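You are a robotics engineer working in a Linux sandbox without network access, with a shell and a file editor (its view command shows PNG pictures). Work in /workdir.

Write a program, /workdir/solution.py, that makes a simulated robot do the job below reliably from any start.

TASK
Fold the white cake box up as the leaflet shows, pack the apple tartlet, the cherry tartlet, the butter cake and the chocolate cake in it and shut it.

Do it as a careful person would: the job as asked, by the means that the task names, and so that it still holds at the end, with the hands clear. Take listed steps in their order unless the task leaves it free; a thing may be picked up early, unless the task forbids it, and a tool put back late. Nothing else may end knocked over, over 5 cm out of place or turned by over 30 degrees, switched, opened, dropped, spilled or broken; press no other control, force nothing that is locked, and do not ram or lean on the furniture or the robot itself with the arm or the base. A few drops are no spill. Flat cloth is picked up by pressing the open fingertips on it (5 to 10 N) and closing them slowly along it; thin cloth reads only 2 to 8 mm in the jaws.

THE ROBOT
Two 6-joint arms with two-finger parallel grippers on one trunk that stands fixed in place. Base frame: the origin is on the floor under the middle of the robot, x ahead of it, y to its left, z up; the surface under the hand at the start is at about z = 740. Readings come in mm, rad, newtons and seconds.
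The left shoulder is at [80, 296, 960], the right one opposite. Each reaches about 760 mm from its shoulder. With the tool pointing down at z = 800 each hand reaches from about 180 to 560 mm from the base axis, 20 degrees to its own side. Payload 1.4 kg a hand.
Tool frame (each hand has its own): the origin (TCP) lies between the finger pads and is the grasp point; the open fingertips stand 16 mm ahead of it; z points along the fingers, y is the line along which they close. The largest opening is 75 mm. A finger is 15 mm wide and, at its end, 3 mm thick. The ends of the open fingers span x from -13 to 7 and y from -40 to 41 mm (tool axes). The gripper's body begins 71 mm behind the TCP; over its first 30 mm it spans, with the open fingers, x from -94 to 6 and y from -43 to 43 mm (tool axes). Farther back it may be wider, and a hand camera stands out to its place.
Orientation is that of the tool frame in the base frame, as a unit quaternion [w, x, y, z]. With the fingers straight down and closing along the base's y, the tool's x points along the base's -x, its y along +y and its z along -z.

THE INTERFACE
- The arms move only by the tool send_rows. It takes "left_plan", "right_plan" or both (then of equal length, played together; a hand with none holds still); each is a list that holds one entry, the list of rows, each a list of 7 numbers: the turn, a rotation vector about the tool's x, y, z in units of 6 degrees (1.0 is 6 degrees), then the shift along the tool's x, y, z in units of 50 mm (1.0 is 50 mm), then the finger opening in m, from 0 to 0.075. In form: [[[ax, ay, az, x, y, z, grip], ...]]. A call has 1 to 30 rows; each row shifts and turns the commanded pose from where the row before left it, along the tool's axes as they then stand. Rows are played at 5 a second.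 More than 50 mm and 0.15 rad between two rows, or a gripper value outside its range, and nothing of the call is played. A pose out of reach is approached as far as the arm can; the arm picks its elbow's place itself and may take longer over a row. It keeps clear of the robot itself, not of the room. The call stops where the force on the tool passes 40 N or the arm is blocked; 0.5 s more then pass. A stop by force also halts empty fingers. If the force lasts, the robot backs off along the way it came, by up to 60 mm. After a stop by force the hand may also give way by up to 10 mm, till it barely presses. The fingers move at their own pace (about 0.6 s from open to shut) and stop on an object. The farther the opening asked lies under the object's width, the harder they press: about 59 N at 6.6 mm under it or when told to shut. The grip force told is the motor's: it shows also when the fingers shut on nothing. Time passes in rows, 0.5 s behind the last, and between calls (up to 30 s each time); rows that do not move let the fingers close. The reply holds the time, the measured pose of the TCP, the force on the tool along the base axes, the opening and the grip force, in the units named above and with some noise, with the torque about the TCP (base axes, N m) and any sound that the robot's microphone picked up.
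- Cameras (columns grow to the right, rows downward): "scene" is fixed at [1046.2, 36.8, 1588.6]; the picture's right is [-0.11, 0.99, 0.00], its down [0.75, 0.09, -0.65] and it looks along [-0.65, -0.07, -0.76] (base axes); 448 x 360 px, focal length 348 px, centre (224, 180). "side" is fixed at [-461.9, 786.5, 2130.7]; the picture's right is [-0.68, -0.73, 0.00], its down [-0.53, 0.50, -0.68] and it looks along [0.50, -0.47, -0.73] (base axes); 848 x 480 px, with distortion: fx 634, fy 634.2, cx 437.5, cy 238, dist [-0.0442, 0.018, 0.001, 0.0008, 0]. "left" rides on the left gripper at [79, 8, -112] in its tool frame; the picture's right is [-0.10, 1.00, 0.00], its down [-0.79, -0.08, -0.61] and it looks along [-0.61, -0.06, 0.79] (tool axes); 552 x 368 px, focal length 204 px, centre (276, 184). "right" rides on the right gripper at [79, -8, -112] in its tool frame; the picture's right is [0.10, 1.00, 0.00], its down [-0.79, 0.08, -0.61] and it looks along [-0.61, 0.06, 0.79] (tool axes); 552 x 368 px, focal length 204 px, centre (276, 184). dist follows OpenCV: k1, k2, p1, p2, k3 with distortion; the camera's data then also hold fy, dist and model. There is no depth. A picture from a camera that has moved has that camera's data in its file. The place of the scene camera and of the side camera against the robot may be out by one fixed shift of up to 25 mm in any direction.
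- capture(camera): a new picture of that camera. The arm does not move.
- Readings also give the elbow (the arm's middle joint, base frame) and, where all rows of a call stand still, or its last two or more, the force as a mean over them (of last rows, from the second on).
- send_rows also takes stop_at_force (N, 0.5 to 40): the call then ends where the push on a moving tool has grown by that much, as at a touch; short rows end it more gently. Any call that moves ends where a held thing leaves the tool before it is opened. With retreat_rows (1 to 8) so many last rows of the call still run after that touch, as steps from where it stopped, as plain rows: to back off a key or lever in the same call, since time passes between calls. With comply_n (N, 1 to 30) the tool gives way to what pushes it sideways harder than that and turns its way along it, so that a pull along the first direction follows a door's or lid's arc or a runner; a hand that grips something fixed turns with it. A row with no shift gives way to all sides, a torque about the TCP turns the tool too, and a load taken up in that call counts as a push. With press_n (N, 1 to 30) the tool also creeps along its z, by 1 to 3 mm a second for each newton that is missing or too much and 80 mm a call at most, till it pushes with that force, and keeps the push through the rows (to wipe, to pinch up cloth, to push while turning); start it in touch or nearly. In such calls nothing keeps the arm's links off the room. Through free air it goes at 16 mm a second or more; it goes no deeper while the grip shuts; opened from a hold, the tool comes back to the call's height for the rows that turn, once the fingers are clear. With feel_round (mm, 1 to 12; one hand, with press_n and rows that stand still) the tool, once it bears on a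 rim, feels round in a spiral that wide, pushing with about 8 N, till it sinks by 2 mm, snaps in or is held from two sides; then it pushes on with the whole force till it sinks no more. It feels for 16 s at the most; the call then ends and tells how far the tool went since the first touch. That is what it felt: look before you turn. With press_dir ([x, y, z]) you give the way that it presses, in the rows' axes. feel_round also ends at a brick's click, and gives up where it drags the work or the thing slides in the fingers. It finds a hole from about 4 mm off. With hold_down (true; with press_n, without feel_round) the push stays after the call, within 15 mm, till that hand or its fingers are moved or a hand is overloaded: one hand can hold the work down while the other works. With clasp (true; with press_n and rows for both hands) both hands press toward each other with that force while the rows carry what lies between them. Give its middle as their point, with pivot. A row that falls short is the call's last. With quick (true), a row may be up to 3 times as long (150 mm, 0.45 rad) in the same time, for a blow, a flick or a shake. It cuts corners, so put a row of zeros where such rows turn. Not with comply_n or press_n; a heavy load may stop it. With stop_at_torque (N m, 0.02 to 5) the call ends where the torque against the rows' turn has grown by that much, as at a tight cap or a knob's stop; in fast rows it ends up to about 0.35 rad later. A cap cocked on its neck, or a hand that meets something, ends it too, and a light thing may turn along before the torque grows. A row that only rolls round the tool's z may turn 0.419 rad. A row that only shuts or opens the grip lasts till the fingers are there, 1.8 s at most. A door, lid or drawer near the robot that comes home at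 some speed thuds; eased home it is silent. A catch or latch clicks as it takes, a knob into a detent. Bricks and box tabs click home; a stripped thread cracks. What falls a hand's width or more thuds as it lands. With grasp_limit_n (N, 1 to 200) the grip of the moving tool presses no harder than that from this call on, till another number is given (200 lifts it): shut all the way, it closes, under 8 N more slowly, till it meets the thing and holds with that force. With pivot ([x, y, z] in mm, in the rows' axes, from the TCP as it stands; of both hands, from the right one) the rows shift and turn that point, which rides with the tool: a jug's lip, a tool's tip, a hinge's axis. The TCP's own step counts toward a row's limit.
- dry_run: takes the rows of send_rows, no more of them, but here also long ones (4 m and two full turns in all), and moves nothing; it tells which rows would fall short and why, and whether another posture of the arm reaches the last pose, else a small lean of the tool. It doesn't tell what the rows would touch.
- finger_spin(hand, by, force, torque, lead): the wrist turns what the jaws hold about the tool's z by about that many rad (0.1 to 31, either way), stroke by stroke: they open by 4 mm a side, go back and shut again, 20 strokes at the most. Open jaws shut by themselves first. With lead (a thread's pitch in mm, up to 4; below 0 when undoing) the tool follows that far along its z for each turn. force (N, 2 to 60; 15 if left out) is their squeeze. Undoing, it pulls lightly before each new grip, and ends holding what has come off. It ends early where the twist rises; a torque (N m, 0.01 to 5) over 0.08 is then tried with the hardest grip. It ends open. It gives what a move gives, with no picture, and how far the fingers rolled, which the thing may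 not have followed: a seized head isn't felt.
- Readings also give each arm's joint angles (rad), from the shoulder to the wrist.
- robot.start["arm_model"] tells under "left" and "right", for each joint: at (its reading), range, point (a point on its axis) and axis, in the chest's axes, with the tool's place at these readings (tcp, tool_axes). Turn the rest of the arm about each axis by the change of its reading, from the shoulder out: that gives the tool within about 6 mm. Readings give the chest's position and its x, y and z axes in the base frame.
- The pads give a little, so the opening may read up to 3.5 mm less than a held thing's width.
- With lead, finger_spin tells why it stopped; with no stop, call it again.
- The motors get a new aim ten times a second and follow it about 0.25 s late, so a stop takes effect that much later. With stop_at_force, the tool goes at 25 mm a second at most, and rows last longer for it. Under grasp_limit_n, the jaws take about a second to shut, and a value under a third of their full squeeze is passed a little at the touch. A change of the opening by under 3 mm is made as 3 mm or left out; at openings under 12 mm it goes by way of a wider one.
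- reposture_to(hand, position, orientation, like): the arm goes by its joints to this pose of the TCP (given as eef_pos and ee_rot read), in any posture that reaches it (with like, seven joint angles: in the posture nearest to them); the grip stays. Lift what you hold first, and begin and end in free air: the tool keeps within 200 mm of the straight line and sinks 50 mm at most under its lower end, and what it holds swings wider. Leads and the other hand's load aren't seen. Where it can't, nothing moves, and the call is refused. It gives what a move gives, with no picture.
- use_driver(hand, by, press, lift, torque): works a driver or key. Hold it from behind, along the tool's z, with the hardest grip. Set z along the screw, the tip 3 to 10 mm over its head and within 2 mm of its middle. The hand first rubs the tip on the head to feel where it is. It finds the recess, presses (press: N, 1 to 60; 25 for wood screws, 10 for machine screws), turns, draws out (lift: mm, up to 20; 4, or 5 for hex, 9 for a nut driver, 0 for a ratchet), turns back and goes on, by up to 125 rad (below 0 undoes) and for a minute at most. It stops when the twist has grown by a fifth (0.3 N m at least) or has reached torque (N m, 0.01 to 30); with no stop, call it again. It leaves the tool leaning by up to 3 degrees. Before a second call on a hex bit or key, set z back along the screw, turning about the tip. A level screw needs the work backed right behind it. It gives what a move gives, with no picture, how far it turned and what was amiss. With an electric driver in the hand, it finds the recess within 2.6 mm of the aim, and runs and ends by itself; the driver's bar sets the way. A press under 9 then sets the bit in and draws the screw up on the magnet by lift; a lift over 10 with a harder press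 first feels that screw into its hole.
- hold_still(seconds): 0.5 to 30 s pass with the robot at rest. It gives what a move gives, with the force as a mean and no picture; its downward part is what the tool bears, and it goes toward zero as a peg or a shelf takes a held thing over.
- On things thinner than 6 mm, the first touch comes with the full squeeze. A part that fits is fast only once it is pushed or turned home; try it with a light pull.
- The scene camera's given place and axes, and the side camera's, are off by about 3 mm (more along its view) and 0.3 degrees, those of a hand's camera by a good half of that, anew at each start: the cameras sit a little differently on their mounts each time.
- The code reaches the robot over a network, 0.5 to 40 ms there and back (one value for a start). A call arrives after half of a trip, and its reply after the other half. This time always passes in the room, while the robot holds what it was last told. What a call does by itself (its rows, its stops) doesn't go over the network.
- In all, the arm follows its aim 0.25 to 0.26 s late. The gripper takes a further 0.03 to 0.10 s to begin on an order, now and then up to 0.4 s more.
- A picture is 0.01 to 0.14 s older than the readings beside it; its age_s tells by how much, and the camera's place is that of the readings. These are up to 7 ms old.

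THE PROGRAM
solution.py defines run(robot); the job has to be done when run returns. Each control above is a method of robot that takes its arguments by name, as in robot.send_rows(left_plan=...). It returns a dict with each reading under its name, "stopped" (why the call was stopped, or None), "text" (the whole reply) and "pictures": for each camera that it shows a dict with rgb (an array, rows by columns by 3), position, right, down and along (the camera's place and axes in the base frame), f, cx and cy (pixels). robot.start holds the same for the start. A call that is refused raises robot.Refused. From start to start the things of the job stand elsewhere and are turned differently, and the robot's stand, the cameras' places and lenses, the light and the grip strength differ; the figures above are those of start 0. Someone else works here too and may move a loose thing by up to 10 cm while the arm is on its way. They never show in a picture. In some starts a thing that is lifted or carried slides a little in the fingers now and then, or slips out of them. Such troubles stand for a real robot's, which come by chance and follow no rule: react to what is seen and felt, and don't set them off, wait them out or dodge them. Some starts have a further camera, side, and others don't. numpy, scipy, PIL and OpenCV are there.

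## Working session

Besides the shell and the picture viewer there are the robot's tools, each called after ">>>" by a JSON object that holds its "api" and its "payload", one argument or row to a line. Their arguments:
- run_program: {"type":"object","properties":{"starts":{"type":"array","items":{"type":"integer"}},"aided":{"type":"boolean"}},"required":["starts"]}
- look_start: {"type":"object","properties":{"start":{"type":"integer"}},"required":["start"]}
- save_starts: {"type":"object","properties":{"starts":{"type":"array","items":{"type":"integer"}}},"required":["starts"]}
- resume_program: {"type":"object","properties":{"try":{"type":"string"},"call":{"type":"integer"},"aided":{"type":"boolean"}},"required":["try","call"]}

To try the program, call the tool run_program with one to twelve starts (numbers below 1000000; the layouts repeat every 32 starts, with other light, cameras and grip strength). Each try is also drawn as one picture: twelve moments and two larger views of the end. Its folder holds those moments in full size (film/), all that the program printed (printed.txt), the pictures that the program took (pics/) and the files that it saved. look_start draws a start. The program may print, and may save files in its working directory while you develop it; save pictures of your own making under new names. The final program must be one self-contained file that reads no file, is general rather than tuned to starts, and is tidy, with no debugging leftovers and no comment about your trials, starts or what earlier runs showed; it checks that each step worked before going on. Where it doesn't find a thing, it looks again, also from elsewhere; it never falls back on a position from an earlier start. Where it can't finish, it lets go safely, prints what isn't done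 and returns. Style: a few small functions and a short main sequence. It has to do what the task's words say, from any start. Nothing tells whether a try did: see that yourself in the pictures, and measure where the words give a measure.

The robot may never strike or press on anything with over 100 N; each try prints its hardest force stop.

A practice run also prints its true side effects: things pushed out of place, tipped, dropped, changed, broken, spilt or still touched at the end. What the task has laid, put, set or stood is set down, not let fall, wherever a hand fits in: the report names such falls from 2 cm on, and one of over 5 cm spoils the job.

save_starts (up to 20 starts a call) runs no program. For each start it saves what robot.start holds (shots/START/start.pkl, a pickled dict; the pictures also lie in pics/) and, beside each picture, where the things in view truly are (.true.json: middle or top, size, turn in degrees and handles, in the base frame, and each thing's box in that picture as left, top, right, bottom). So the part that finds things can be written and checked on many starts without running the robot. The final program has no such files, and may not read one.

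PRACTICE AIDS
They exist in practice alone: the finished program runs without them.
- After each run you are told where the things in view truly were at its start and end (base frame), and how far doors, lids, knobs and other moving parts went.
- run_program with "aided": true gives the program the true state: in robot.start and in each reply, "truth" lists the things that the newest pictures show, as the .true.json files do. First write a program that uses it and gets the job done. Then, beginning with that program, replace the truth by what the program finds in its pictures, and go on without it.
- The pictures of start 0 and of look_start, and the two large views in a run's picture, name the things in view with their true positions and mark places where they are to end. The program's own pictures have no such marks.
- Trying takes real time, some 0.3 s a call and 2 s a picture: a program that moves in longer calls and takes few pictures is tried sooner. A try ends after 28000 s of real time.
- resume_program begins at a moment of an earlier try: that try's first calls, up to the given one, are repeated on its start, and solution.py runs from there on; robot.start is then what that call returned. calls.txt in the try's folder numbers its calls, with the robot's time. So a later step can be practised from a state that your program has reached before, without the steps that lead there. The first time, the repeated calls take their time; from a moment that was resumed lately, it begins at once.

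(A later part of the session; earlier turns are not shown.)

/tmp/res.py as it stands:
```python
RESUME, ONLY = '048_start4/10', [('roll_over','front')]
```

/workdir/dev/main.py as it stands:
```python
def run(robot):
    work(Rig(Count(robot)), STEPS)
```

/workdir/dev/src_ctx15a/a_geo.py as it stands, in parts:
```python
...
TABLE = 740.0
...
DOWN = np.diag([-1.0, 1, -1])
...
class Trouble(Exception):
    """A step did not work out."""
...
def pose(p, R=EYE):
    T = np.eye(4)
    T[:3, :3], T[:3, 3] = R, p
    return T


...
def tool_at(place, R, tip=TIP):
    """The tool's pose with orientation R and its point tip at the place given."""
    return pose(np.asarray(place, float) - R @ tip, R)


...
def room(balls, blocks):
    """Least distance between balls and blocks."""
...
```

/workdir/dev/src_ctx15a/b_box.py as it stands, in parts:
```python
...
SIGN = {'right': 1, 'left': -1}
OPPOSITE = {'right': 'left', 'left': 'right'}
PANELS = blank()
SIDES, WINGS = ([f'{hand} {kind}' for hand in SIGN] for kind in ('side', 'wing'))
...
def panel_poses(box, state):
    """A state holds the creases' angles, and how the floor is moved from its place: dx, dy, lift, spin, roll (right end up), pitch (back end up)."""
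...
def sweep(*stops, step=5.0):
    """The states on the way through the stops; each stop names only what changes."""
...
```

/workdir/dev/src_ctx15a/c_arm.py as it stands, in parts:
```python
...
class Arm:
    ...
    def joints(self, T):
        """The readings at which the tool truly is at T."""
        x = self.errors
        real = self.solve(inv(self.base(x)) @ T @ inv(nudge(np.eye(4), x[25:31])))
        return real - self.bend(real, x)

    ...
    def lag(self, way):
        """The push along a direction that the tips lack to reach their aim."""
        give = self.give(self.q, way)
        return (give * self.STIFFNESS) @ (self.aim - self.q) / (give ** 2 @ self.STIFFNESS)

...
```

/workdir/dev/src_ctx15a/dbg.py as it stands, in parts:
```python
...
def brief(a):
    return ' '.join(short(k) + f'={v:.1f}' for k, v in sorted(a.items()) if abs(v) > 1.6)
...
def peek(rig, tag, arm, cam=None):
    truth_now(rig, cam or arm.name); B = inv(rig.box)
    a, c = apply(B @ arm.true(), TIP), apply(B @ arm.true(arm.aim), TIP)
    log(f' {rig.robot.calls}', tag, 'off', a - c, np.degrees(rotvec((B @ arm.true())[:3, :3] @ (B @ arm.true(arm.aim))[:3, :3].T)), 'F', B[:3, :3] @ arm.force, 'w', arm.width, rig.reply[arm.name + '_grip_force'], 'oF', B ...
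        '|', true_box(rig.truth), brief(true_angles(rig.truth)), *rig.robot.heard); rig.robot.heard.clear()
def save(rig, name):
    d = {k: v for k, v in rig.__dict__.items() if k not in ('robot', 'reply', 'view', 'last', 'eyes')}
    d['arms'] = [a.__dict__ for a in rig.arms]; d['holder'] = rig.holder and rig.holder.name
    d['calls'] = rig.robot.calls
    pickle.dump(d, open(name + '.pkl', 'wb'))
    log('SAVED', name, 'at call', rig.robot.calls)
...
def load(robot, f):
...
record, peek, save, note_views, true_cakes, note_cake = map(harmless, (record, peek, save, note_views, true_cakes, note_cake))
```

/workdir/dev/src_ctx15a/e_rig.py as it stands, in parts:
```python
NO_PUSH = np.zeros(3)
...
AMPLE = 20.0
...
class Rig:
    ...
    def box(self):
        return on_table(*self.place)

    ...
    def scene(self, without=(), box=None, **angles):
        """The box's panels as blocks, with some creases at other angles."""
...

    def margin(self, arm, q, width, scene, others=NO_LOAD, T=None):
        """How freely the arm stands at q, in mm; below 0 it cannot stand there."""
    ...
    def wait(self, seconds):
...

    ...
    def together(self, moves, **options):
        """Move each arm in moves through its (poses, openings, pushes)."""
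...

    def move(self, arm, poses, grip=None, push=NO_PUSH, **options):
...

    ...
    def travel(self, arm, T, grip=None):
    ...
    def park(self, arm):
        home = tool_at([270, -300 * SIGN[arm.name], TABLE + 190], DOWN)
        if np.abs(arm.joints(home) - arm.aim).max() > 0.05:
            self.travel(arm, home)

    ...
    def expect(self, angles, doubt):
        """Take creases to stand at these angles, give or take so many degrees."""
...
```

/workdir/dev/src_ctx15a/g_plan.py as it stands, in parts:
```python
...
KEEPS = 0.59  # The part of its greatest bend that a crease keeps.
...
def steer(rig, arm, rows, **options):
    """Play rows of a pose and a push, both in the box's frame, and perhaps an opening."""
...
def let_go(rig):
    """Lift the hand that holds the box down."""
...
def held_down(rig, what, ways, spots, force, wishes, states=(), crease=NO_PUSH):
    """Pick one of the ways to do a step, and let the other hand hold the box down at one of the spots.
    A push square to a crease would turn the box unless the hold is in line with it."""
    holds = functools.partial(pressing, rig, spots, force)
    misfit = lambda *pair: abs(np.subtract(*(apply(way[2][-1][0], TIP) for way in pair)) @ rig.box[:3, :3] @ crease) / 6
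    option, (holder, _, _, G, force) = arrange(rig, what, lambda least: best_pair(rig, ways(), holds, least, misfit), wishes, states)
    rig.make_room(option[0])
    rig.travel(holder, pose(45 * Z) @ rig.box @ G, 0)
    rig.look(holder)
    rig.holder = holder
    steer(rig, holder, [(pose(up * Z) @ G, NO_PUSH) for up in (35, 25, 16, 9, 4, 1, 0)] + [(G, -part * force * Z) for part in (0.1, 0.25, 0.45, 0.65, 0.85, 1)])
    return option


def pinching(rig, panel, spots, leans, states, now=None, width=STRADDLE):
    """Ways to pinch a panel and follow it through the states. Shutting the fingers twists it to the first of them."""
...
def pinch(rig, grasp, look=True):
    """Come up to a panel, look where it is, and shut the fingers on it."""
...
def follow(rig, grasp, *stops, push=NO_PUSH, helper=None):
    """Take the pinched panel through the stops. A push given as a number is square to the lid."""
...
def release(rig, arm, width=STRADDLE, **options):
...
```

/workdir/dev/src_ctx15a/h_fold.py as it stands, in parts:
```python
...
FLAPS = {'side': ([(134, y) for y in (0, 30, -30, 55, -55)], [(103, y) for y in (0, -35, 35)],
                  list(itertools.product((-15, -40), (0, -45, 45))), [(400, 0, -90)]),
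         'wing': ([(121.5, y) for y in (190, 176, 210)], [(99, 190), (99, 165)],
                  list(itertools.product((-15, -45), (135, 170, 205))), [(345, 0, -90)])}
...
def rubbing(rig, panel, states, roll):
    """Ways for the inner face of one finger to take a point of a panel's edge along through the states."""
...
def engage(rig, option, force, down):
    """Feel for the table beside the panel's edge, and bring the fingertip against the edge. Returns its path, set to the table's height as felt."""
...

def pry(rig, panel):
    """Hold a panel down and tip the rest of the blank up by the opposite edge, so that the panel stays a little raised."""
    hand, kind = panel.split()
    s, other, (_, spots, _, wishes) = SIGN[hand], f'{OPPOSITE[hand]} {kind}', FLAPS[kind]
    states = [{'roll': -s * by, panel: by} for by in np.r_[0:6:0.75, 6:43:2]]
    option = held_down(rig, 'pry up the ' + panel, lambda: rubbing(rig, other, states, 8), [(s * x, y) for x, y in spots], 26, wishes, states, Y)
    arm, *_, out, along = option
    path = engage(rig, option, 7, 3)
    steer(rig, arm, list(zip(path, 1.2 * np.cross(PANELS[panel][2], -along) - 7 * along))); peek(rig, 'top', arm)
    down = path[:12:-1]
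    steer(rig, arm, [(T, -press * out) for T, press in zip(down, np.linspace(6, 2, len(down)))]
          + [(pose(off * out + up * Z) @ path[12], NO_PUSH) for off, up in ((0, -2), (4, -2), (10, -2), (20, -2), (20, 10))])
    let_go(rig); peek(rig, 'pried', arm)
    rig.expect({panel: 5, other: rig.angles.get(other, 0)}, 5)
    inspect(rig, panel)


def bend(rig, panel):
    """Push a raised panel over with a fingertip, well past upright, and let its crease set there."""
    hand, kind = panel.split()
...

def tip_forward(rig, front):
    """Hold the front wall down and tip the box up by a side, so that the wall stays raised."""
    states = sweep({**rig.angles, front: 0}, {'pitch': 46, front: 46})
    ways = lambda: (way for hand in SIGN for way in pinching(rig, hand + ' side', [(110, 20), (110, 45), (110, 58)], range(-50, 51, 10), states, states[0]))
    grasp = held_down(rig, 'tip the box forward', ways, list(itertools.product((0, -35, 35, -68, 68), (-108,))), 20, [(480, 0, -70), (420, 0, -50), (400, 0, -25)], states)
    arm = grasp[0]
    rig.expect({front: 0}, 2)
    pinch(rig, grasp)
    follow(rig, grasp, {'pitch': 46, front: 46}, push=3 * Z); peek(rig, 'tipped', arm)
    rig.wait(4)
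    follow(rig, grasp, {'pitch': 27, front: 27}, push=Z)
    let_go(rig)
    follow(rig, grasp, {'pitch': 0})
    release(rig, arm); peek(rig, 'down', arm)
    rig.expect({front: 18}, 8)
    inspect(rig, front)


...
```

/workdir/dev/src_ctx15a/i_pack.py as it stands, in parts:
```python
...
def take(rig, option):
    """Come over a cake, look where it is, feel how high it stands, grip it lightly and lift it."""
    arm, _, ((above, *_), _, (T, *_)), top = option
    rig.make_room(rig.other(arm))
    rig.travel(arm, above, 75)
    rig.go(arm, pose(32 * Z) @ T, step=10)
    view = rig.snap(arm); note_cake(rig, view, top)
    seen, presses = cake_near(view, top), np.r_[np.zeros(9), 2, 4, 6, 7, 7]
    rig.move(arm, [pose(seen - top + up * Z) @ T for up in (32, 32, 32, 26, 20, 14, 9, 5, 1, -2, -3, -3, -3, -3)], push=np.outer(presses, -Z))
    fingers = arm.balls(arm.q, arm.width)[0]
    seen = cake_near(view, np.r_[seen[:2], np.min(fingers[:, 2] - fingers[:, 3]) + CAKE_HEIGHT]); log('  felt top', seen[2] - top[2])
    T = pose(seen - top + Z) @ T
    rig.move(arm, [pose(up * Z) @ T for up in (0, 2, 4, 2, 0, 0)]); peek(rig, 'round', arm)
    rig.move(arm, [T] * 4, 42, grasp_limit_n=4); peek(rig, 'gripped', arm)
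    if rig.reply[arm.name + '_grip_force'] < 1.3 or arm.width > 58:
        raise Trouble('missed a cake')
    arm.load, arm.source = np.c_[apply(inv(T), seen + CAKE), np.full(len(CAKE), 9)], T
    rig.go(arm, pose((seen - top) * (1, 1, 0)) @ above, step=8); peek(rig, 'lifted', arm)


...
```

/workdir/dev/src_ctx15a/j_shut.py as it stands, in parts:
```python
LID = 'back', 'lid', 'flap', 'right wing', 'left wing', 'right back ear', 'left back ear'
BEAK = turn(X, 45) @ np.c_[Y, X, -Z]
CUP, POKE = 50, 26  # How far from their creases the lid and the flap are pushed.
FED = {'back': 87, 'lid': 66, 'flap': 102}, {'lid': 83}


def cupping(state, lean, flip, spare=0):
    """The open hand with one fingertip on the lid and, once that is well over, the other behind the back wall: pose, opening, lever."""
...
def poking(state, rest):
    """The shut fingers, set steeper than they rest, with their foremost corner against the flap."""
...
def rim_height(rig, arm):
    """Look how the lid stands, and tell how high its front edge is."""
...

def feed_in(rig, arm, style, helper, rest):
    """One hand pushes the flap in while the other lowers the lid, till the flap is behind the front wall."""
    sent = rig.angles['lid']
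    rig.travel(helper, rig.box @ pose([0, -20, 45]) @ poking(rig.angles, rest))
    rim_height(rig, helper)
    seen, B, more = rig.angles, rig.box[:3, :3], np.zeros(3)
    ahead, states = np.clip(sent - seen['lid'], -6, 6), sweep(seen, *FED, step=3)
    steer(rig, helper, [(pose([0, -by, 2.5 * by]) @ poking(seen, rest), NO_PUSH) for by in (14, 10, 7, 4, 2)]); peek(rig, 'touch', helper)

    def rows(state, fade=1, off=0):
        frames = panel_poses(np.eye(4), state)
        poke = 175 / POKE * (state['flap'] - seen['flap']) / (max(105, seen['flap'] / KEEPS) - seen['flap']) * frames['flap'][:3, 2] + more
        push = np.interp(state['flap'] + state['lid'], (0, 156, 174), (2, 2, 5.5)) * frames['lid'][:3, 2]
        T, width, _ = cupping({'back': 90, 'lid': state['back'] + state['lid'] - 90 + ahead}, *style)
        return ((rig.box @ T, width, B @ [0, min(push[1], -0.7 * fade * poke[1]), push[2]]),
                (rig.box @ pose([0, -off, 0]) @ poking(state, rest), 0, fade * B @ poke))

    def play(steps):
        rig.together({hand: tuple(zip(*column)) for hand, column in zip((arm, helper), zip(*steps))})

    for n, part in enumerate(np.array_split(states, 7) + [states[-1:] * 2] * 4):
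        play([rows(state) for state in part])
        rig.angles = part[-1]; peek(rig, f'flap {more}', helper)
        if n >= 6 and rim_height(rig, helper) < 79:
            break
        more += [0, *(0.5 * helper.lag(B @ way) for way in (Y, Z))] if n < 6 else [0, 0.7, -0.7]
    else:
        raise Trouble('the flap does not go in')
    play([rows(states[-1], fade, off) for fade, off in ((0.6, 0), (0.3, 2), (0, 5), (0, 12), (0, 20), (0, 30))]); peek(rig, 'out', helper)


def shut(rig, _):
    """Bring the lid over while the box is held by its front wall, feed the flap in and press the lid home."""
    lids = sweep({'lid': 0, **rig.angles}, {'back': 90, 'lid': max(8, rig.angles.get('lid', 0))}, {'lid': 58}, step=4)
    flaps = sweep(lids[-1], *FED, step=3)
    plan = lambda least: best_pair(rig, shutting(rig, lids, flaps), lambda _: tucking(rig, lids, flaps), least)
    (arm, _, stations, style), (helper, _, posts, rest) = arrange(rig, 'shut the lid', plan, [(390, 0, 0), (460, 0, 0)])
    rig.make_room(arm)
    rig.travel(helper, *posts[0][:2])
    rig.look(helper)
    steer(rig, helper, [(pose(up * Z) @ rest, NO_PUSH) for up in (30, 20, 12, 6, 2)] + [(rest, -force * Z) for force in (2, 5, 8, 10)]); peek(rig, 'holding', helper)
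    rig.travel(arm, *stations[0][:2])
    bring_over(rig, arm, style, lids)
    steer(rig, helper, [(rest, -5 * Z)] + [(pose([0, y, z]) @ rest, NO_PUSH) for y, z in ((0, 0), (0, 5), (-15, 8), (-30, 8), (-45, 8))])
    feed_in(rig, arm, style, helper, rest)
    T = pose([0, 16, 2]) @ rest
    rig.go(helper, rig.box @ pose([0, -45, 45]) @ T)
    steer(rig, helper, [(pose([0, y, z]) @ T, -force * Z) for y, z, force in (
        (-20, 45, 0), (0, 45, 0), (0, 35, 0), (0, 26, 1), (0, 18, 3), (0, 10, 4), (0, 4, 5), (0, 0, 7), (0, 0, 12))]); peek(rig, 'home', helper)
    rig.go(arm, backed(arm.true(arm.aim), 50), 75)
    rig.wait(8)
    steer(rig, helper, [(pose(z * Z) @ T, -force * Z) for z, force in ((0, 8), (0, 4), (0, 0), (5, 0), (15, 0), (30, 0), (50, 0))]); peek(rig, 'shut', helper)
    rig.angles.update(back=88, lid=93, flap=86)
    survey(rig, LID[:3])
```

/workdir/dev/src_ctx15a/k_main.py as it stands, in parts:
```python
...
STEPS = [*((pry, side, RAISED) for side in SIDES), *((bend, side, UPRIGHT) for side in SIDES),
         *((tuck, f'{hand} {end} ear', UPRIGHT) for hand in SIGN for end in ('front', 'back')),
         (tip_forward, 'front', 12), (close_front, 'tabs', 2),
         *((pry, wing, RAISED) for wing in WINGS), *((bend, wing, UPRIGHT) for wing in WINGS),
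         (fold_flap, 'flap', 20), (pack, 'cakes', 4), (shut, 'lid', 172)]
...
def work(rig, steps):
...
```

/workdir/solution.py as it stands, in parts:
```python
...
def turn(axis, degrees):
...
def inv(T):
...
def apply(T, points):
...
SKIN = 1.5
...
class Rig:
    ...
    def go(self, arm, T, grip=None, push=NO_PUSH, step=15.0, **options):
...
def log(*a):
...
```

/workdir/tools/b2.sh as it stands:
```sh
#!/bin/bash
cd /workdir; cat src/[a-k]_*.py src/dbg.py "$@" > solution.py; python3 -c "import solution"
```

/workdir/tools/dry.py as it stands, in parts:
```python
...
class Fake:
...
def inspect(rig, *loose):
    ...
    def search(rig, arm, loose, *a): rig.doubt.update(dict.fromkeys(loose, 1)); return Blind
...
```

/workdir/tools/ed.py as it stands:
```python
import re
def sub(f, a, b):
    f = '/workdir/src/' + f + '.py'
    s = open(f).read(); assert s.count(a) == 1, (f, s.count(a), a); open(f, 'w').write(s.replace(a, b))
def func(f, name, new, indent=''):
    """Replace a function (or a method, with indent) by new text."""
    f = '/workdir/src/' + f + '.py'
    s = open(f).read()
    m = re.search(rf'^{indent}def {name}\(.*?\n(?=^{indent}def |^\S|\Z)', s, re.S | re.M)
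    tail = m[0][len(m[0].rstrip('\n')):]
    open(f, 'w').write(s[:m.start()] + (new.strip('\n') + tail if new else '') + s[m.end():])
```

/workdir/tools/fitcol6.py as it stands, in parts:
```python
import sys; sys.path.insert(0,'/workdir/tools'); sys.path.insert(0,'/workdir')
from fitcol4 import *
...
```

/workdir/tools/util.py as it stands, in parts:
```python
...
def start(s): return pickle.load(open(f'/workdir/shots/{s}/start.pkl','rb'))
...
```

```bash
cd /workdir; cp -r src dev/src_ctx16a; cat > /tmp/e1.py <<'EOF'
import sys
sys.path.insert(0,'/workdir/tools'); from ed import *
# pry
func('h_fold', 'pry', '''def pry(rig, panel):
    """Hold a panel down and tip the rest of the blank up by the opposite edge, so that the panel stays a little raised."""
    hand, kind = panel.split()
    s, other, (edge, spots, _, wishes) = SIGN[hand], f'{OPPOSITE[hand]} {kind}', FLAPS[kind]
    spots, raised, force = [(s * x, y) for x, y in spots], rig.angles.get(other, 0), 7 + 2 * (rig.tries % 2)
    if raised > 60:
        return tip_up(rig, panel, 'roll', -s, [other], [(x - 16, y) for x, y in edge], spots, wishes)
    states = [{'roll': -s * by, panel: by} for by in np.r_[0:6:0.75, 6:43:2]]
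    option = held_down(rig, 'pry up the ' + panel, lambda: rubbing(rig, other, states, 8), spots, 26, wishes, states, Y)
    arm, *_, out, along = option
    path = engage(rig, option, force, 3)
    steer(rig, arm, list(zip(path, 1.2 * np.cross(PANELS[panel][2], -along) - force * along))); peek(rig, 'top', arm)
    down = path[:12:-1]
    steer(rig, arm, [(T, -press * out) for T, press in zip(down, np.linspace(force - 1, 2, len(down)))]
          + [(pose(off * out + up * Z) @ path[12], NO_PUSH) for off, up in ((0, -2), (4, -2), (10, -2), (20, -2), (20, 10))])
    let_go(rig); peek(rig, 'pried', arm)
    rig.expect({panel: 5, other: raised} if raised else {panel: 5}, 5)
    inspect(rig, panel)
''')
func('h_fold', 'tip_forward', '''def tip_up(rig, panel, tilt, sense, handles, grips, spots, wishes):
    """Hold a panel down at one of the spots and tip the box up by one of the upright handles, so that the panel stays raised."""
    tipped = lambda by: {tilt: sense * by, panel: by}
    states = sweep({**rig.angles, panel: 0}, tipped(46))
    ways = lambda: (way for handle in handles for way in pinching(rig, handle, grips, range(-50, 51, 10), states, states[0]))
    grasp = held_down(rig, 'tip the box onto the ' + panel, ways, spots, 20, wishes, states)
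    arm = grasp[0]
    rig.expect({panel: 0}, 2)
    pinch(rig, grasp)
    follow(rig, grasp, tipped(46), push=3 * Z); peek(rig, 'tipped', arm)
    rig.wait(4)
    follow(rig, grasp, tipped(27), push=Z)
    let_go(rig)
    follow(rig, grasp, {tilt: 0})
    release(rig, arm); peek(rig, 'down', arm)
    rig.expect({panel: 18}, 8)
    inspect(rig, panel)


def tip_forward(rig, front):
    tip_up(rig, front, 'pitch', 1, SIDES, [(110, y) for y in (20, 45, 58)], [(x, -108) for x in (0, -35, 35, -68, 68)], [(480, 0, -70), (420, 0, -50), (400, 0, -25)])
''')
# holder
sub('g_plan', '''for up in (35, 25, 16, 9, 4, 1, 0)] + [(G, -part * force * Z) for part in (0.1, 0.25, 0.45, 0.65, 0.85, 1)])
    return option''', '''for up in (35, 25, 16, 9, 4, 1, 0)] + [(G, -part * force * Z) for part in (0.1, 0.25, 0.45, 0.6, 0.7)])
    # The rest of the push is welcome, but the robot may not allow it.
    if not rig.play({holder: [(holder.aim, 0, -part * force * Z) for part in (0.85, 1)]}) and rig.reply['stopped']:
        raise Trouble('the hold gave way')
    return option''')
# park
sub('e_rig', '''        home = tool_at([270, -300 * SIGN[arm.name], TABLE + 190], DOWN)
''', '''        """Take an arm out of the way: once the table is charted, as far to its side as there is room."""
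        homes = np.array([tool_at([270, -y * SIGN[arm.name], TABLE + 190], DOWN) for y in (300, 350, 400)[:1 if self.table is None else 3]])
        home = homes[np.argmax(np.minimum(self.margin(arm, arm.joints(homes), 75, self.scene()), AMPLE) + np.arange(len(homes)))]
''')
# cake grip
sub('i_pack', '''    rig.move(arm, [T] * 4, 42, grasp_limit_n=4); peek(rig, 'gripped', arm)
    if rig.reply[arm.name + '_grip_force'] < 1.3 or arm.width > 58:
''', '''    # The jaws close in steps too small to dent a cake; each needs a run-up.
    for width in (44.5, 43, 41.5):
        rig.move(arm, [T] * 5, [width + 5.5] + [width] * 4, grasp_limit_n=6); peek(rig, 'gripped', arm)
        if (force := rig.reply[arm.name + '_grip_force']) > 2.6:
            break
    if force < 1.3 or arm.width > 58:
''')
# shut
sub('j_shut', '''CUP, POKE = 50, 26  # How far from their creases the lid and the flap are pushed.
FED = {'back': 87, 'lid': 66, 'flap': 102}, {'lid': 83}
''', '''CUP, POKE = 50, 27  # How far from their creases the lid and the flap are pushed.
AJAR, FED = {'back': 90, 'lid': 58}, ({'back': 86, 'lid': 66, 'flap': 104}, {'lid': 83})
''')
func('j_shut', 'feed_in', '''def feed_in(rig, arm, style, helper, rest):
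    """One hand pushes the flap in while the other lowers the lid. Tells whether the flap has got behind the front wall."""
    rig.travel(helper, rig.box @ pose([0, -20, 45]) @ poking({**rig.angles, **AJAR}, rest))
    for _ in range(2):
        steer(rig, arm, [(T, [0, -1.3, -2], width) for state in sweep(rig.angles, AJAR, AJAR) for T, width, _ in [cupping(state, *style)]])
        rig.angles = {**rig.angles, **AJAR}
        rim_height(rig, helper)
    seen, B, heavier, more = rig.angles, rig.box[:3, :3], np.zeros(3), np.zeros(3)
    ahead, states = np.clip(AJAR['lid'] - seen['lid'], -6, 6), sweep(seen, *FED, step=2)
    steer(rig, helper, [(pose([0, -by, 2.5 * by]) @ poking(seen, rest), NO_PUSH) for by in (14, 10, 7, 4, 2)]); peek(rig, 'touch', helper)

    def rows(state, fade=1, off=0):
        frames = panel_poses(np.eye(4), state)
        poke = 160 / POKE * (state['flap'] - seen['flap']) / (max(105, seen['flap'] / KEEPS) - seen['flap']) * frames['flap'][:3, 2] + more
        push = np.interp(state['flap'] + state['lid'], (160, 180), (2, 4)) * frames['lid'][:3, 2] + heavier
        T, width, _ = cupping({'back': 90, 'lid': state['lid'] + 1.5 * (state['back'] - 90) + ahead}, *style)
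        return ((rig.box @ T, width, B @ [0, min(push[1], -0.7 * fade * poke[1]), push[2]]),
                (rig.box @ pose([0, -off, 0]) @ poking(state, rest), 0, fade * B @ poke))

    def play(steps):
        rig.together({hand: tuple(zip(*column)) for hand, column in zip((arm, helper), zip(*steps))})

    for n, part in enumerate(np.array_split(states, 12) + [states[-1:] * 2] * 4):
        play([rows(state) for state in part])
        rig.angles = part[-1]; peek(rig, f'flap {more} {heavier} {brief({k: part[-1][k] for k in LID[:3]}).replace("=", ":")}', helper)
        if low := n >= 11 and rim_height(rig, helper) < 79:
            break
        normal = panel_poses(np.eye(4), part[-1])['lid'][:3, 2]
        heavier += 0.5 * arm.lag(B @ normal) * normal
        more += [0, *(0.5 * helper.lag(B @ way) for way in (Y, Z))] if n < 11 else [0, 0.7, -0.7]
    play([rows(states[-1], fade, off) for fade, off in ((0.6, 0), (0.3, 2), (0, 5), (0, 12), (0, 20), (0, 30))]); peek(rig, 'out', helper)
    rim_height(rig, helper)
    return low and (rig.angles['flap'] > 70 or rig.doubt['flap'] > 5)
''')
sub('j_shut', '''    lids = sweep({'lid': 0, **rig.angles}, {'back': 90, 'lid': max(8, rig.angles.get('lid', 0))}, {'lid': 58}, step=4)
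''', '''    lids = sweep({'lid': 0, **rig.angles}, {'back': 90, 'lid': max(8, rig.angles.get('lid', 0))}, AJAR, step=4)
''')
sub('j_shut', '''    feed_in(rig, arm, style, helper, rest)
''', '''    if not any(feed_in(rig, arm, style, helper, rest) for _ in range(3)):
        raise Trouble('the flap does not go in')
''')
EOF
python3 /tmp/e1.py; tools/b2.sh dev/main.py; grep -n "def sub\|def func" -A8 tools/ed.py | head -30; cat tools/dry.py | head -70
```

```text
2:def sub(f, a, b):
3-    f = '/workdir/src/' + f + '.py'
4-    s = open(f).read(); assert s.count(a) == 1, (f, s.count(a), a); open(f, 'w').write(s.replace(a, b))
5:def func(f, name, new, indent=''):
6-    """Replace a function (or a method, with indent) by new text."""
7-    f = '/workdir/src/' + f + '.py'
8-    s = open(f).read()
9-    m = re.search(rf'^{indent}def {name}\(.*?\n(?=^{indent}def |^\S|\Z)', s, re.S | re.M)
10-    tail = m[0][len(m[0].rstrip('\n')):]
11-    open(f, 'w').write(s[:m.start()] + (new.strip('\n') + tail if new else '') + s[m.end():])
"""Run solution.run without physics: python3 tools/dry.py [-v] [-see] layouts...   (-see: with drawn pictures and the real vision code)"""
import sys, time, pickle, json, glob, os, io, contextlib
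os.environ['OMP_NUM_THREADS'] = os.environ['OPENBLAS_NUM_THREADS'] = '1'
sys.path.insert(0, '/workdir')
import numpy as np, cv2, solution as S
cv2.setNumThreads(0)
from multiprocessing import Pool
CHARTS = pickle.load(open('/workdir/shots/charts.pkl', 'rb'))
V, SEE = '-v' in sys.argv, '-see' in sys.argv
NAMES = 'apple tartlet', 'cherry tartlet', 'butter cake', 'chocolate cake'
class Fake:
    Refused = Exception
    def __init__(self, n):
        self.n, self.start = n, pickle.load(open(f'/workdir/shots/{n}/start.pkl', 'rb'))
        self.start['truth'] = [t for f in glob.glob(f'/workdir/shots/{n}/pics/*.true.json') for t in json.load(open(f))['things']]
        th = {t['name']: t for t in self.start['truth']}; b = th['white cake box']
        self.place = np.array([*b['centre'][:2], b['yaw']]); self.cakes = [np.array(th[k]['centre']) for k in NAMES]
        self.t = 0; self.pics = 0; self.held = None
    def hold_still(self, seconds): self.t += seconds; return {}
    def hear(self, *a): pass
    def capture(self, camera):
        rig = Fake.rig; self.pics += 1
        arm = {a.name: a for a in rig.arms}.get(camera, rig.arms[0]); p = dict(self.start['pictures'][arm.name])
        mount = S.inv(S.Arm(self.start, arm.name).read) @ S.View(p).pose; C = arm.read @ mount
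        p.update(position=C[:3, 3], right=C[:3, 0], down=C[:3, 1], along=C[:3, 2])
        v = S.View(p); v.pose = arm.true() @ mount; img = np.zeros_like(p['rgb']); img[:] = 105, 130, 165
        for b in CHARTS[self.n % 32][2]:
            T = S.inv(np.r_[b[:, :4], [[0, 0, 0, 1]]]); img[S.draw(v.shape, [[v.pixels(S.apply(T, (b[:, 4] - 4) * [[1, 1, -.5], [1, -1, -.5], [-1, -1, -.5], [-1, 1, -.5]]))]]) > 0] = 190, 130, 70
        img[v.silhouette(rig.box if rig.table is not None else S.on_table(*self.place), rig.angles) > 0] = 190
        for c in self.cakes:
            a = np.linspace(0, 6.28, 30); P = np.vstack([c + np.c_[25.5 * np.cos(a), 25.5 * np.sin(a), 0 * a + z] for z in (-9, 9)])
            if S.apply(S.inv(v.pose), P)[:, 2].min() > 30: cv2.fillPoly(img, [cv2.convexHull(np.int32(v.pixels(P) * 8))], (110, 45, 20), shift=3)
        p['rgb'] = img
        return {'pictures': {camera: p}}
def play(self, plans, **o):
    r = getattr(self.robot, 'r', self.robot); Fake.rig = self
    for arm, steps in plans.items():
        for q, g, p in steps:
            if arm.slack(q) < -8: raise S.Trouble(f'out of reach {arm.name} {np.degrees(q).round()} ' + '<'.join(f.name for f in __import__('traceback').extract_stack()[::-1][2:6]))
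            q = np.clip(q, *arm.range.T)
            arm.aim = arm.q = q; arm.beyond = q + arm.give(q, p); arm.grip = g; arm.width = max(g, 8 if sys._getframe(4).f_code.co_name == 'squeeze' else 2.2)
            if o.get('grasp_limit_n', 99) < 9 and g < 45 and not r.held:
                d = [np.linalg.norm(c - arm.true()[:3, 3]) for c in r.cakes]
                if min(d) < 20: r.held = arm, int(np.argmin(d)), S.apply(S.inv(arm.true()), r.cakes[int(np.argmin(d))])
            if r.held and r.held[0] is arm:
                r.cakes[r.held[1]] = S.apply(arm.true(), r.held[2]); arm.width = max(g, 50)
                if g > 52: r.held = None
        arm.read = arm.chain(arm.q)
    r.t += 0.2 * len(steps) + 0.5; self.reply = {'left_grip_force': 3, 'right_grip_force': 3}; self.clicks += 2 * (o.get('grasp_limit_n') == 12)
    return True
S.Rig.play = play
S.Rig.hear = lambda *a: None
real_chart = S.chart
def chart(rig, views):
    if SEE: real_chart(rig, views)
    r = getattr(rig.robot, 'r', rig.robot); rig.table, tall, rig.low = CHARTS[r.n % 32]
    rig.tall = [b for b in tall if S.room(np.array([[350, 0, 800, 0]]), [b]) < 480 and -b[:, :3].T[0] @ b[:, 3] > 330]
S.chart = chart
real_inspect = S.inspect
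def inspect(rig, *loose):
    a = rig.angles[loose[0]]
    rig.angles[loose[0]] = 10 if a == 5 else min(a, 96)
    if 'ear' in loose[-1]: rig.angles.update(dict.fromkeys(loose[1:], EAR))
    real_inspect(rig, *loose)
S.inspect = inspect
EAR = float(os.environ.get('EAR', -2))
if not SEE:
    class Blind: fitted = True
    S.Rig.look = lambda *a, **k: Blind
    def search(rig, arm, loose, *a): rig.doubt.update(dict.fromkeys(loose, 1)); return Blind
```

```bash
cd /workdir; cat > /tmp/e2.py <<'EOF'
import sys
sys.path.insert(0,'/workdir/tools'); from ed import *
func('j_shut', 'feed_in', '''def feed_in(rig, arm, style, helper, rest):
    """One hand pushes the flap in while the other lowers the lid; both learn the forces that keep them on their ways.
    Tells whether the flap has got behind the front wall."""
    square_to = lambda panel, state: panel_poses(np.eye(4), state)[panel][:3, 2]
    rig.travel(helper, rig.box @ pose([0, -20, 45]) @ poking({**rig.angles, **AJAR}, rest))
    for _ in range(2):
        T, width, _ = cupping(AJAR, *style)
        rig.go(arm, rig.box @ T, width, rig.box[:3, :3] @ (2 * square_to('lid', AJAR)), step=4)
        rig.angles = {**rig.angles, **AJAR}
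        rim_height(rig, helper)
    seen, B, heavier, more = rig.angles, rig.box[:3, :3], np.zeros(3), np.zeros(3)
    ahead, slack, states = np.clip(AJAR['lid'] - seen['lid'], -6, 6), arm.lag(B @ square_to('lid', seen)), sweep(seen, *FED, step=2)
    steer(rig, helper, [(pose([0, -by, 2.5 * by]) @ poking(seen, rest), NO_PUSH) for by in (14, 10, 7, 4, 2)]); peek(rig, f'touch {slack:.1f}', helper)

    def rows(state, fade=1, off=0):
        poke = 160 / POKE * (state['flap'] - seen['flap']) / (max(105, seen['flap'] / KEEPS) - seen['flap']) * square_to('flap', state) + more
        push = np.interp(state['flap'] + state['lid'], (160, 180), (2, 4)) * square_to('lid', state) + heavier
        T, width, _ = cupping({'back': 90, 'lid': state['lid'] + 1.5 * (state['back'] - 90) + ahead}, *style)
        return ((rig.box @ T, width, B @ [0, min(push[1], -0.7 * fade * poke[1]), push[2]]),
                (rig.box @ pose([0, -off, 0]) @ poking(state, rest), 0, fade * B @ poke))

    def play(steps):
        rig.together({hand: tuple(zip(*column)) for hand, column in zip((arm, helper), zip(*steps))})

    for n, part in enumerate(np.array_split(states, 12) + [states[-1:] * 2] * 4):
        play([rows(state) for state in part])
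        rig.angles, down = part[-1], square_to('lid', part[-1]); peek(rig, f'flap {more} {heavier} {brief({k: part[-1][k] for k in LID[:3]}).replace("=", ":")}', helper)
        if low := n >= 11 and rim_height(rig, helper) < 79:
            break
        heavier += 0.5 * (arm.lag(B @ down) - slack) * down
        more += [0, *(0.5 * helper.lag(B @ way) for way in (Y, Z))] if n < 11 else [0, 0.7, -0.7]
    play([rows(states[-1], fade, off) for fade, off in ((0.6, 0), (0.3, 2), (0, 5), (0, 12), (0, 20), (0, 30))]); peek(rig, 'out', helper)
    rim_height(rig, helper)
    return low and (rig.angles['flap'] > 70 or rig.doubt['flap'] > 5)
''')
EOF
python3 /tmp/e2.py; tools/b2.sh dev/main.py; cat > tools/feed.py <<'EOF'
"""feed.py run_dir... : the poke's lever and the true angles at each part of feed_in"""
import sys, glob, re
sys.path.insert(0, '/workdir')
from solution import *
for d in sorted(g for n in sys.argv[1:] for g in glob.glob(f'/workdir/runs/{n}*')):
    out = []
    for l in open(d + '/log.txt'):
        a = dict((n, float(v)) for n, v in re.findall(r'(\w+)=(-?[\d.]+)', l))
        t = {'back': a.get('bac', 90), 'lid': a.get('lid', 0), 'flap': a.get('fla', 0)}
        b = re.search(r'\| \[([^\]]*)\]', l); b = b and np.array([float(v) for v in b[1].split()])
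        if ' touch ' in l: b0 = b; out.append('\n  T'); n = 0
        if ' flap [' in l:
            p = dict((n, float(v)) for n, v in re.findall(r'(\w+):(-?[\d.]+)', l)); p = {'back': p['bac'], 'lid': p['lid'], 'flap': p['fla']}
            off = np.array([float(v) for v in re.search(r'off \[([^\]]*)\]', l)[1].split()])
            P = apply(panel_poses(np.eye(4), p)['flap'], [0, 259 + POKE, -SKIN]) + off
            P[1] -= (turn(Z, -b0[3]) @ np.r_[b[:2] - b0[:2], 0])[1]
            q = apply(inv(panel_poses(np.eye(4), t)['flap']), P); n += 1
            if n in (1, 4) or n > 5: out.append(f"{q[1]-259:.0f} b{t['back']:.0f} l{t['lid']:.0f} f{t['flap']:.0f}|")
        if re.search(r' (out|shut) off', l): out.append(f"{l.split()[1].upper()} b{t['back']:.0f} l{t['lid']:.0f} f{t['flap']:.0f}")
    if out: print(d.split('/')[-1], *out)
EOF
(timeout 560 python3 tools/dry.py 1 3 7 9 21 27 2>&1 | tail -12)
```

```text
1: ok sim 1192s cpu 16s moves 7
3: ok sim 1194s cpu 19s moves 8
7: ok sim 1230s cpu 17s moves 8
9: ok sim 1198s cpu 19s moves 8
21: ok sim 1179s cpu 14s moves 6
27: ok sim 1220s cpu 18s moves 8
```

```bash
cd /workdir; cat > dev/r.py <<'EOF'
def run(robot):
    def misfit(f):
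        d = pickle.load(open('/workdir/runs/' + f + '.pkl', 'rb'))
        return sum(np.linalg.norm(a['read'][:3, 3] - robot.start[a['name'] + '_eef_pos']) for a in d['arms'])
    f = min(RESUMES, key=misfit); only = RESUMES[f]; log('RESUMED', f, misfit(f))
    rig = load(robot, f)
    if isinstance(only, list):
        for action, part in only:
            log('STEP', action, part); globals()[action](rig, part); save(rig, action)
    else:
        work(rig, STEPS[slice(*only)] if isinstance(only, tuple) else STEPS[only:])
EOF
cat > tools/r.sh <<'EOF'
#!/bin/bash
# r.sh "{'059_start885/538': 16, '059_start1059/085': (1, 4)}"
cd /workdir; echo "RESUMES = $1" > /tmp/res.py; tools/b2.sh /tmp/res.py dev/r.py
EOF
for s in 885 1127 1092 943 1059; do echo == $s; grep -A1 -E "STEP (shut|pack|fold_flap)" runs/059_start$s/log.txt | grep -v '^--' | paste - - ; done; grep -A1 STEP runs/059_start1059/log.txt | grep -v '^--' | paste - -
```

```text
== 885
STEP fold_flap flap 866.6	SAVED 392 at call 392
STEP pack cakes 979.1	SAVED 442 at call 442
STEP shut lid 1175.3	SAVED 538 at call 538
STEP shut lid 1312.7	SAVED 618 at call 618
STEP shut lid 1366.2	SAVED 638 at call 638
STEP fold_flap flap 1463.3	SAVED 703 at call 703
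STEP fold_flap flap 1526.5	SAVED 716 at call 716
STEP fold_flap flap 1585.8	SAVED 729 at call 729
STEP fold_flap flap 1647.6	SAVED 743 at call 743
== 1127
STEP fold_flap flap 926.0	SAVED 417 at call 417
STEP pack cakes 1045.4	SAVED 472 at call 472
STEP pack cakes 1217.4	SAVED 562 at call 562
STEP shut lid 1340.3	SAVED 612 at call 612
STEP fold_flap flap 1459.5	SAVED 680 at call 680
STEP fold_flap flap 1530.4	SAVED 694 at call 694
STEP fold_flap flap 1590.4	SAVED 707 at call 707
STEP fold_flap flap 1653.7	SAVED 723 at call 723
STEP fold_flap flap 1717.7	SAVED 737 at call 737
STEP fold_flap flap 1772.2	SAVED 749 at call 749
== 1092
STEP fold_flap flap 1007.4	SAVED 442 at call 442
STEP pack cakes 1123.3	SAVED 491 at call 491
STEP pack cakes 1275.6	SAVED 569 at call 569
STEP shut lid 1395.9	SAVED 629 at call 629
== 943
STEP fold_flap flap 929.2	SAVED 426 at call 426
STEP pack cakes 1048.2	SAVED 475 at call 475
STEP shut lid 1241.6	SAVED 566 at call 566
== 1059
STEP pry right side 62.4	SAVED 026 at call 26
STEP pry right side 102.9	SAVED 043 at call 43
STEP bend right side 151.2	SAVED 062 at call 62
STEP pry left side 195.6	SAVED 085 at call 85
STEP pry left side 235.1	SAVED 103 at call 103
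STEP pry left side 282.3	SAVED 122 at call 122
STEP pry left side 329.3	SAVED 141 at call 141
STEP pry left side 379.7	SAVED 158 at call 158
STEP pry left side 418.5	SAVED 176 at call 176
STEP pry left side 460.2	SAVED 194 at call 194
```

```bash
cd /workdir; tools/r.sh "{'059_start885/538': 16, '059_start1127/612': 16, '059_start1092/629': 16, '059_start1059/085': (3, 4)}"
```

```text
(no output)
```

>>> {"api": "resume_program", "payload": {
  "try": "059_start1059",
  "call": 85,
  "aided": true
}}

```text
start 1059: the program ran to its end; ended at 300 s after 48 calls; force stops 0; side effects: none; picture: runs/060_start1059/film.png
truly, at the start (base frame, mm): white cake box middle [408.0, -87.0, 741.0], turned -67.0 degrees; apple tartlet middle [370.0, 294.0, 757.0], turned 154.0 degrees; white cake box inside top [409.0, -86.0, 743.0], turned -67.0 degrees; cherry tartlet middle [333.0, 216.0, 757.0], turned -166.0 degrees; butter cake middle [507.0, -286.0, 757.0], turned -68.0 degrees; chocolate cake middle [554.0, -359.0, 757.0], turned -28.0 degrees; white cake box left side middle [365.0, 15.0, 741.0], turned to 0.0 degrees (shut 90.0, open 0.0); white cake box left front ear middle [273.0, -24.0, 741.0], turned to -0.0 degrees (shut 90.0, open 0.0); white cake box left back ear middle [455.0, 52.0, 741.0], turned to 0.0 degrees (shut 90.0, open 0.0); tartlet board middle [352.0, 255.0, 744.0], turned 154.0 degrees; white cake box front wall middle [318.0, -125.0, 741.0], turned to -0.0 degrees (shut 90.0, open 0.0); white cake box back wall middle [498.0, -49.0, 741.0], turned to -0.0 degrees (shut 90.0, open 0.0); white cake box wall top middle [293.0, -135.0, 741.0], turned to -0.0 degrees (shut 90.0, open 0.0); white cake box left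 lid wing middle [548.0, 79.0, 741.0], turned to 0.0 degrees (shut 90.0, open 0.0); white cake box inner wall middle [268.0, -145.0, 741.0], turned to 0.0 degrees (shut 90.0, open 0.0); white cake box lid middle [583.0, -14.0, 741.0], turned to 0.0 degrees (shut 90.0, open 0.0)
truly, at the end (base frame, mm): white cake box middle [402.0, -89.0, 742.0], turned -69.0 degrees; apple tartlet middle [370.0, 294.0, 757.0], turned 154.0 degrees; white cake box inside top [404.0, -88.0, 743.0], turned -69.0 degrees; cherry tartlet middle [333.0, 216.0, 757.0], turned -166.0 degrees; butter cake middle [507.0, -286.0, 757.0], turned -68.0 degrees; chocolate cake middle [554.0, -359.0, 757.0], turned -28.0 degrees; tartlet board middle [352.0, 255.0, 744.0], turned 154.0 degrees; white cake box right front ear middle [349.0, -218.0, 765.0], turned to -30.3 degrees (shut 90.0, open 0.0); white cake box inner wall middle [261.0, -143.0, 742.0], turned to 0.1 degrees (shut 90.0, open 0.0); white cake box right side middle [433.0, -169.0, 765.0], turned to 90.4 degrees (shut 90.0, open 0.0); white cake box wall top middle [286.0, -133.0, 742.0], turned to 0.1 degrees (shut 90.0, open 0.0); cake board middle [531.0, -323.0, 744.0], turned -148.0 degrees; white cake box front wall middle [311.0, -124.0, 742.0], turned to 0.4 degrees (shut 90.0, open 0.0); white cake box right back ear middle [525.0, -148.0, 765.0], turned to -30.3 degrees (shut 90.0, open 0.0); white cake box left front ear middle [276.0, -38.0, 765.0], turned to -8.4 degrees (shut 90.0, open 0.0); white cake box left side middle [371.0, -6.0, 765.0], turned to 84.7 degrees (shut 90.0, open 0.0)
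truly, parts that move: white cake box left side turns from 90 (shut) to 0 (open) degrees: 0 at the start, 0 to 143.7 on the way, 84.7 at the end; white cake box left front ear turns from 90 (shut) to 0 (open) degrees: -0 at the start, -21.1 to 0.1 on the way, -8.4 at the end; white cake box left back ear turns from 90 (shut) to 0 (open) degrees: 0 at the start, -21.1 to 0.2 on the way, -8.4 at the end; white cake box front wall turns from 90 (shut) to 0 (open) degrees: -0 at the start, -0 to 3.6 on the way, 0.4 at the end; white cake box back wall turns from 90 (shut) to 0 (open) degrees: -0 at the start, -0 to 14.1 on the way, 0 at the end; white cake box wall top turns from 90 (shut) to 0 (open) degrees: -0 at the start, -0 to 0.1 on the way, 0.1 at the end; white cake box left lid wing turns from 90 (shut) to 0 (open) degrees: 0 at the start, 0 to 1.4 on the way, 1.4 at the end; white cake box inner wall turns from 90 (shut) to 0 (open) degrees: 0 at the start, 0 to 0.1 on the way, 0.1 at the end
```

>>> {"api": "resume_program", "payload": {
  "try": "059_start885",
  "call": 538,
  "aided": true
}}

```text
start 885: the program ran to its end; ended at 1311 s after 83 calls; force stops 0; side effects: none; picture: runs/061_start885/film.png
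truly, at the start (base frame, mm): white cake box middle [520.0, 147.0, 741.0], turned 79.0 degrees; apple tartlet middle [630.0, 418.0, 757.0], turned 76.0 degrees; white cake box inside top [518.0, 147.0, 743.0], turned 79.0 degrees; cherry tartlet middle [547.0, 439.0, 757.0], turned 116.0 degrees; butter cake middle [438.0, -338.0, 757.0], turned 60.0 degrees; chocolate cake middle [468.0, -258.0, 757.0], turned 100.0 degrees; white cake box lid middle [333.0, 184.0, 741.0], turned to 0.0 degrees (shut 90.0, open 0.0); white cake box right lid wing middle [350.0, 282.0, 741.0], turned to 0.0 degrees (shut 90.0, open 0.0); white cake box back wall middle [424.0, 166.0, 741.0], turned to -0.0 degrees (shut 90.0, open 0.0); white cake box lid flap middle [247.0, 201.0, 741.0], turned to -0.0 degrees (shut 90.0, open 0.0); white cake box left lid wing middle [311.0, 87.0, 741.0], turned to 0.0 degrees (shut 90.0, open 0.0); white cake box right back ear middle [446.0, 274.0, 741.0], turned to 0.0 degrees (shut 90.0, open 0.0); white cake box left back ear middle [403.0, 58.0, 741.0], turned to 0.0 degrees (shut 90.0, open 0.0); white cake box left side middle [498.0, 39.0, 741.0], turned to 0.0 degrees (shut 90.0, open 0.0); white cake box right side middle [541.0, 255.0, 741.0], turned to 0.0 degrees (shut 90.0, open 0.0); cake board middle [453.0, -298.0, 744.0], turned -20.0 degrees
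truly, at the end (base frame, mm): white cake box middle [441.0, 10.0, 741.0], turned -2.0 degrees; apple tartlet middle [407.0, 39.0, 752.0], turned 15.0 degrees; white cake box inside top [441.0, 12.0, 743.0], turned -2.0 degrees; cherry tartlet middle [399.0, -17.0, 752.0], turned -179.0 degrees; butter cake middle [480.0, 44.0, 752.0], turned 66.0 degrees; chocolate cake middle [477.0, -20.0, 752.0], turned -176.0 degrees; cake board middle [453.0, -298.0, 744.0], turned -20.0 degrees; white cake box left back ear middle [383.0, 83.0, 765.0], turned to 89.4 degrees (shut 90.0, open 0.0); tartlet board middle [593.0, 430.0, 744.0], turned 76.0 degrees; white cake box left front ear middle [382.0, -59.0, 765.0], turned to 89.6 degrees (shut 90.0, open 0.0); white cake box back wall middle [444.0, 85.0, 765.0], turned to 87.4 degrees (shut 90.0, open 0.0); white cake box wall top middle [439.0, -61.0, 789.0], turned to 90.2 degrees (shut 90.0, open 0.0); white cake box front wall middle [439.0, -64.0, 765.0], turned to 89.4 degrees (shut 90.0, open 0.0); white cake box inner wall middle [439.0, -58.0, 765.0], turned to 90.2 degrees (shut 90.0, open 0.0); white cake box lid flap middle [439.0, -53.0, 767.0], turned to 84.8 degrees (shut 90.0, open 0.0); white cake box left lid wing middle [361.0, 17.0, 770.0], turned to 94.9 degrees (shut 90.0, open 0.0)
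truly, parts that move: white cake box lid turns from 90 (shut) to 0 (open) degrees: 0 at the start, -0.3 to 93.5 on the way, 93.5 at the end; white cake box right lid wing turns from 90 (shut) to 0 (open) degrees: 0 at the start, 0 to 166.1 on the way, 97.9 at the end; white cake box back wall turns from 90 (shut) to 0 (open) degrees: -0 at the start, -3.6 to 90.6 on the way, 87.4 at the end; white cake box lid flap turns from 90 (shut) to 0 (open) degrees: -0 at the start, -3 to 117.7 on the way, 84.8 at the end; white cake box left lid wing turns from 90 (shut) to 0 (open) degrees: 0 at the start, 0 to 160.8 on the way, 94.9 at the end; white cake box right back ear turns from 90 (shut) to 0 (open) degrees: 0 at the start, -16.6 to 150.6 on the way, 89.5 at the end; white cake box left back ear turns from 90 (shut) to 0 (open) degrees: 0 at the start, -17.2 to 155.5 on the way, 89.4 at the end; white cake box left side turns from 90 (shut) to 0 (open) degrees: 0 at the start, -0.1 to 142.3 on the way, 89.4 at the end
```

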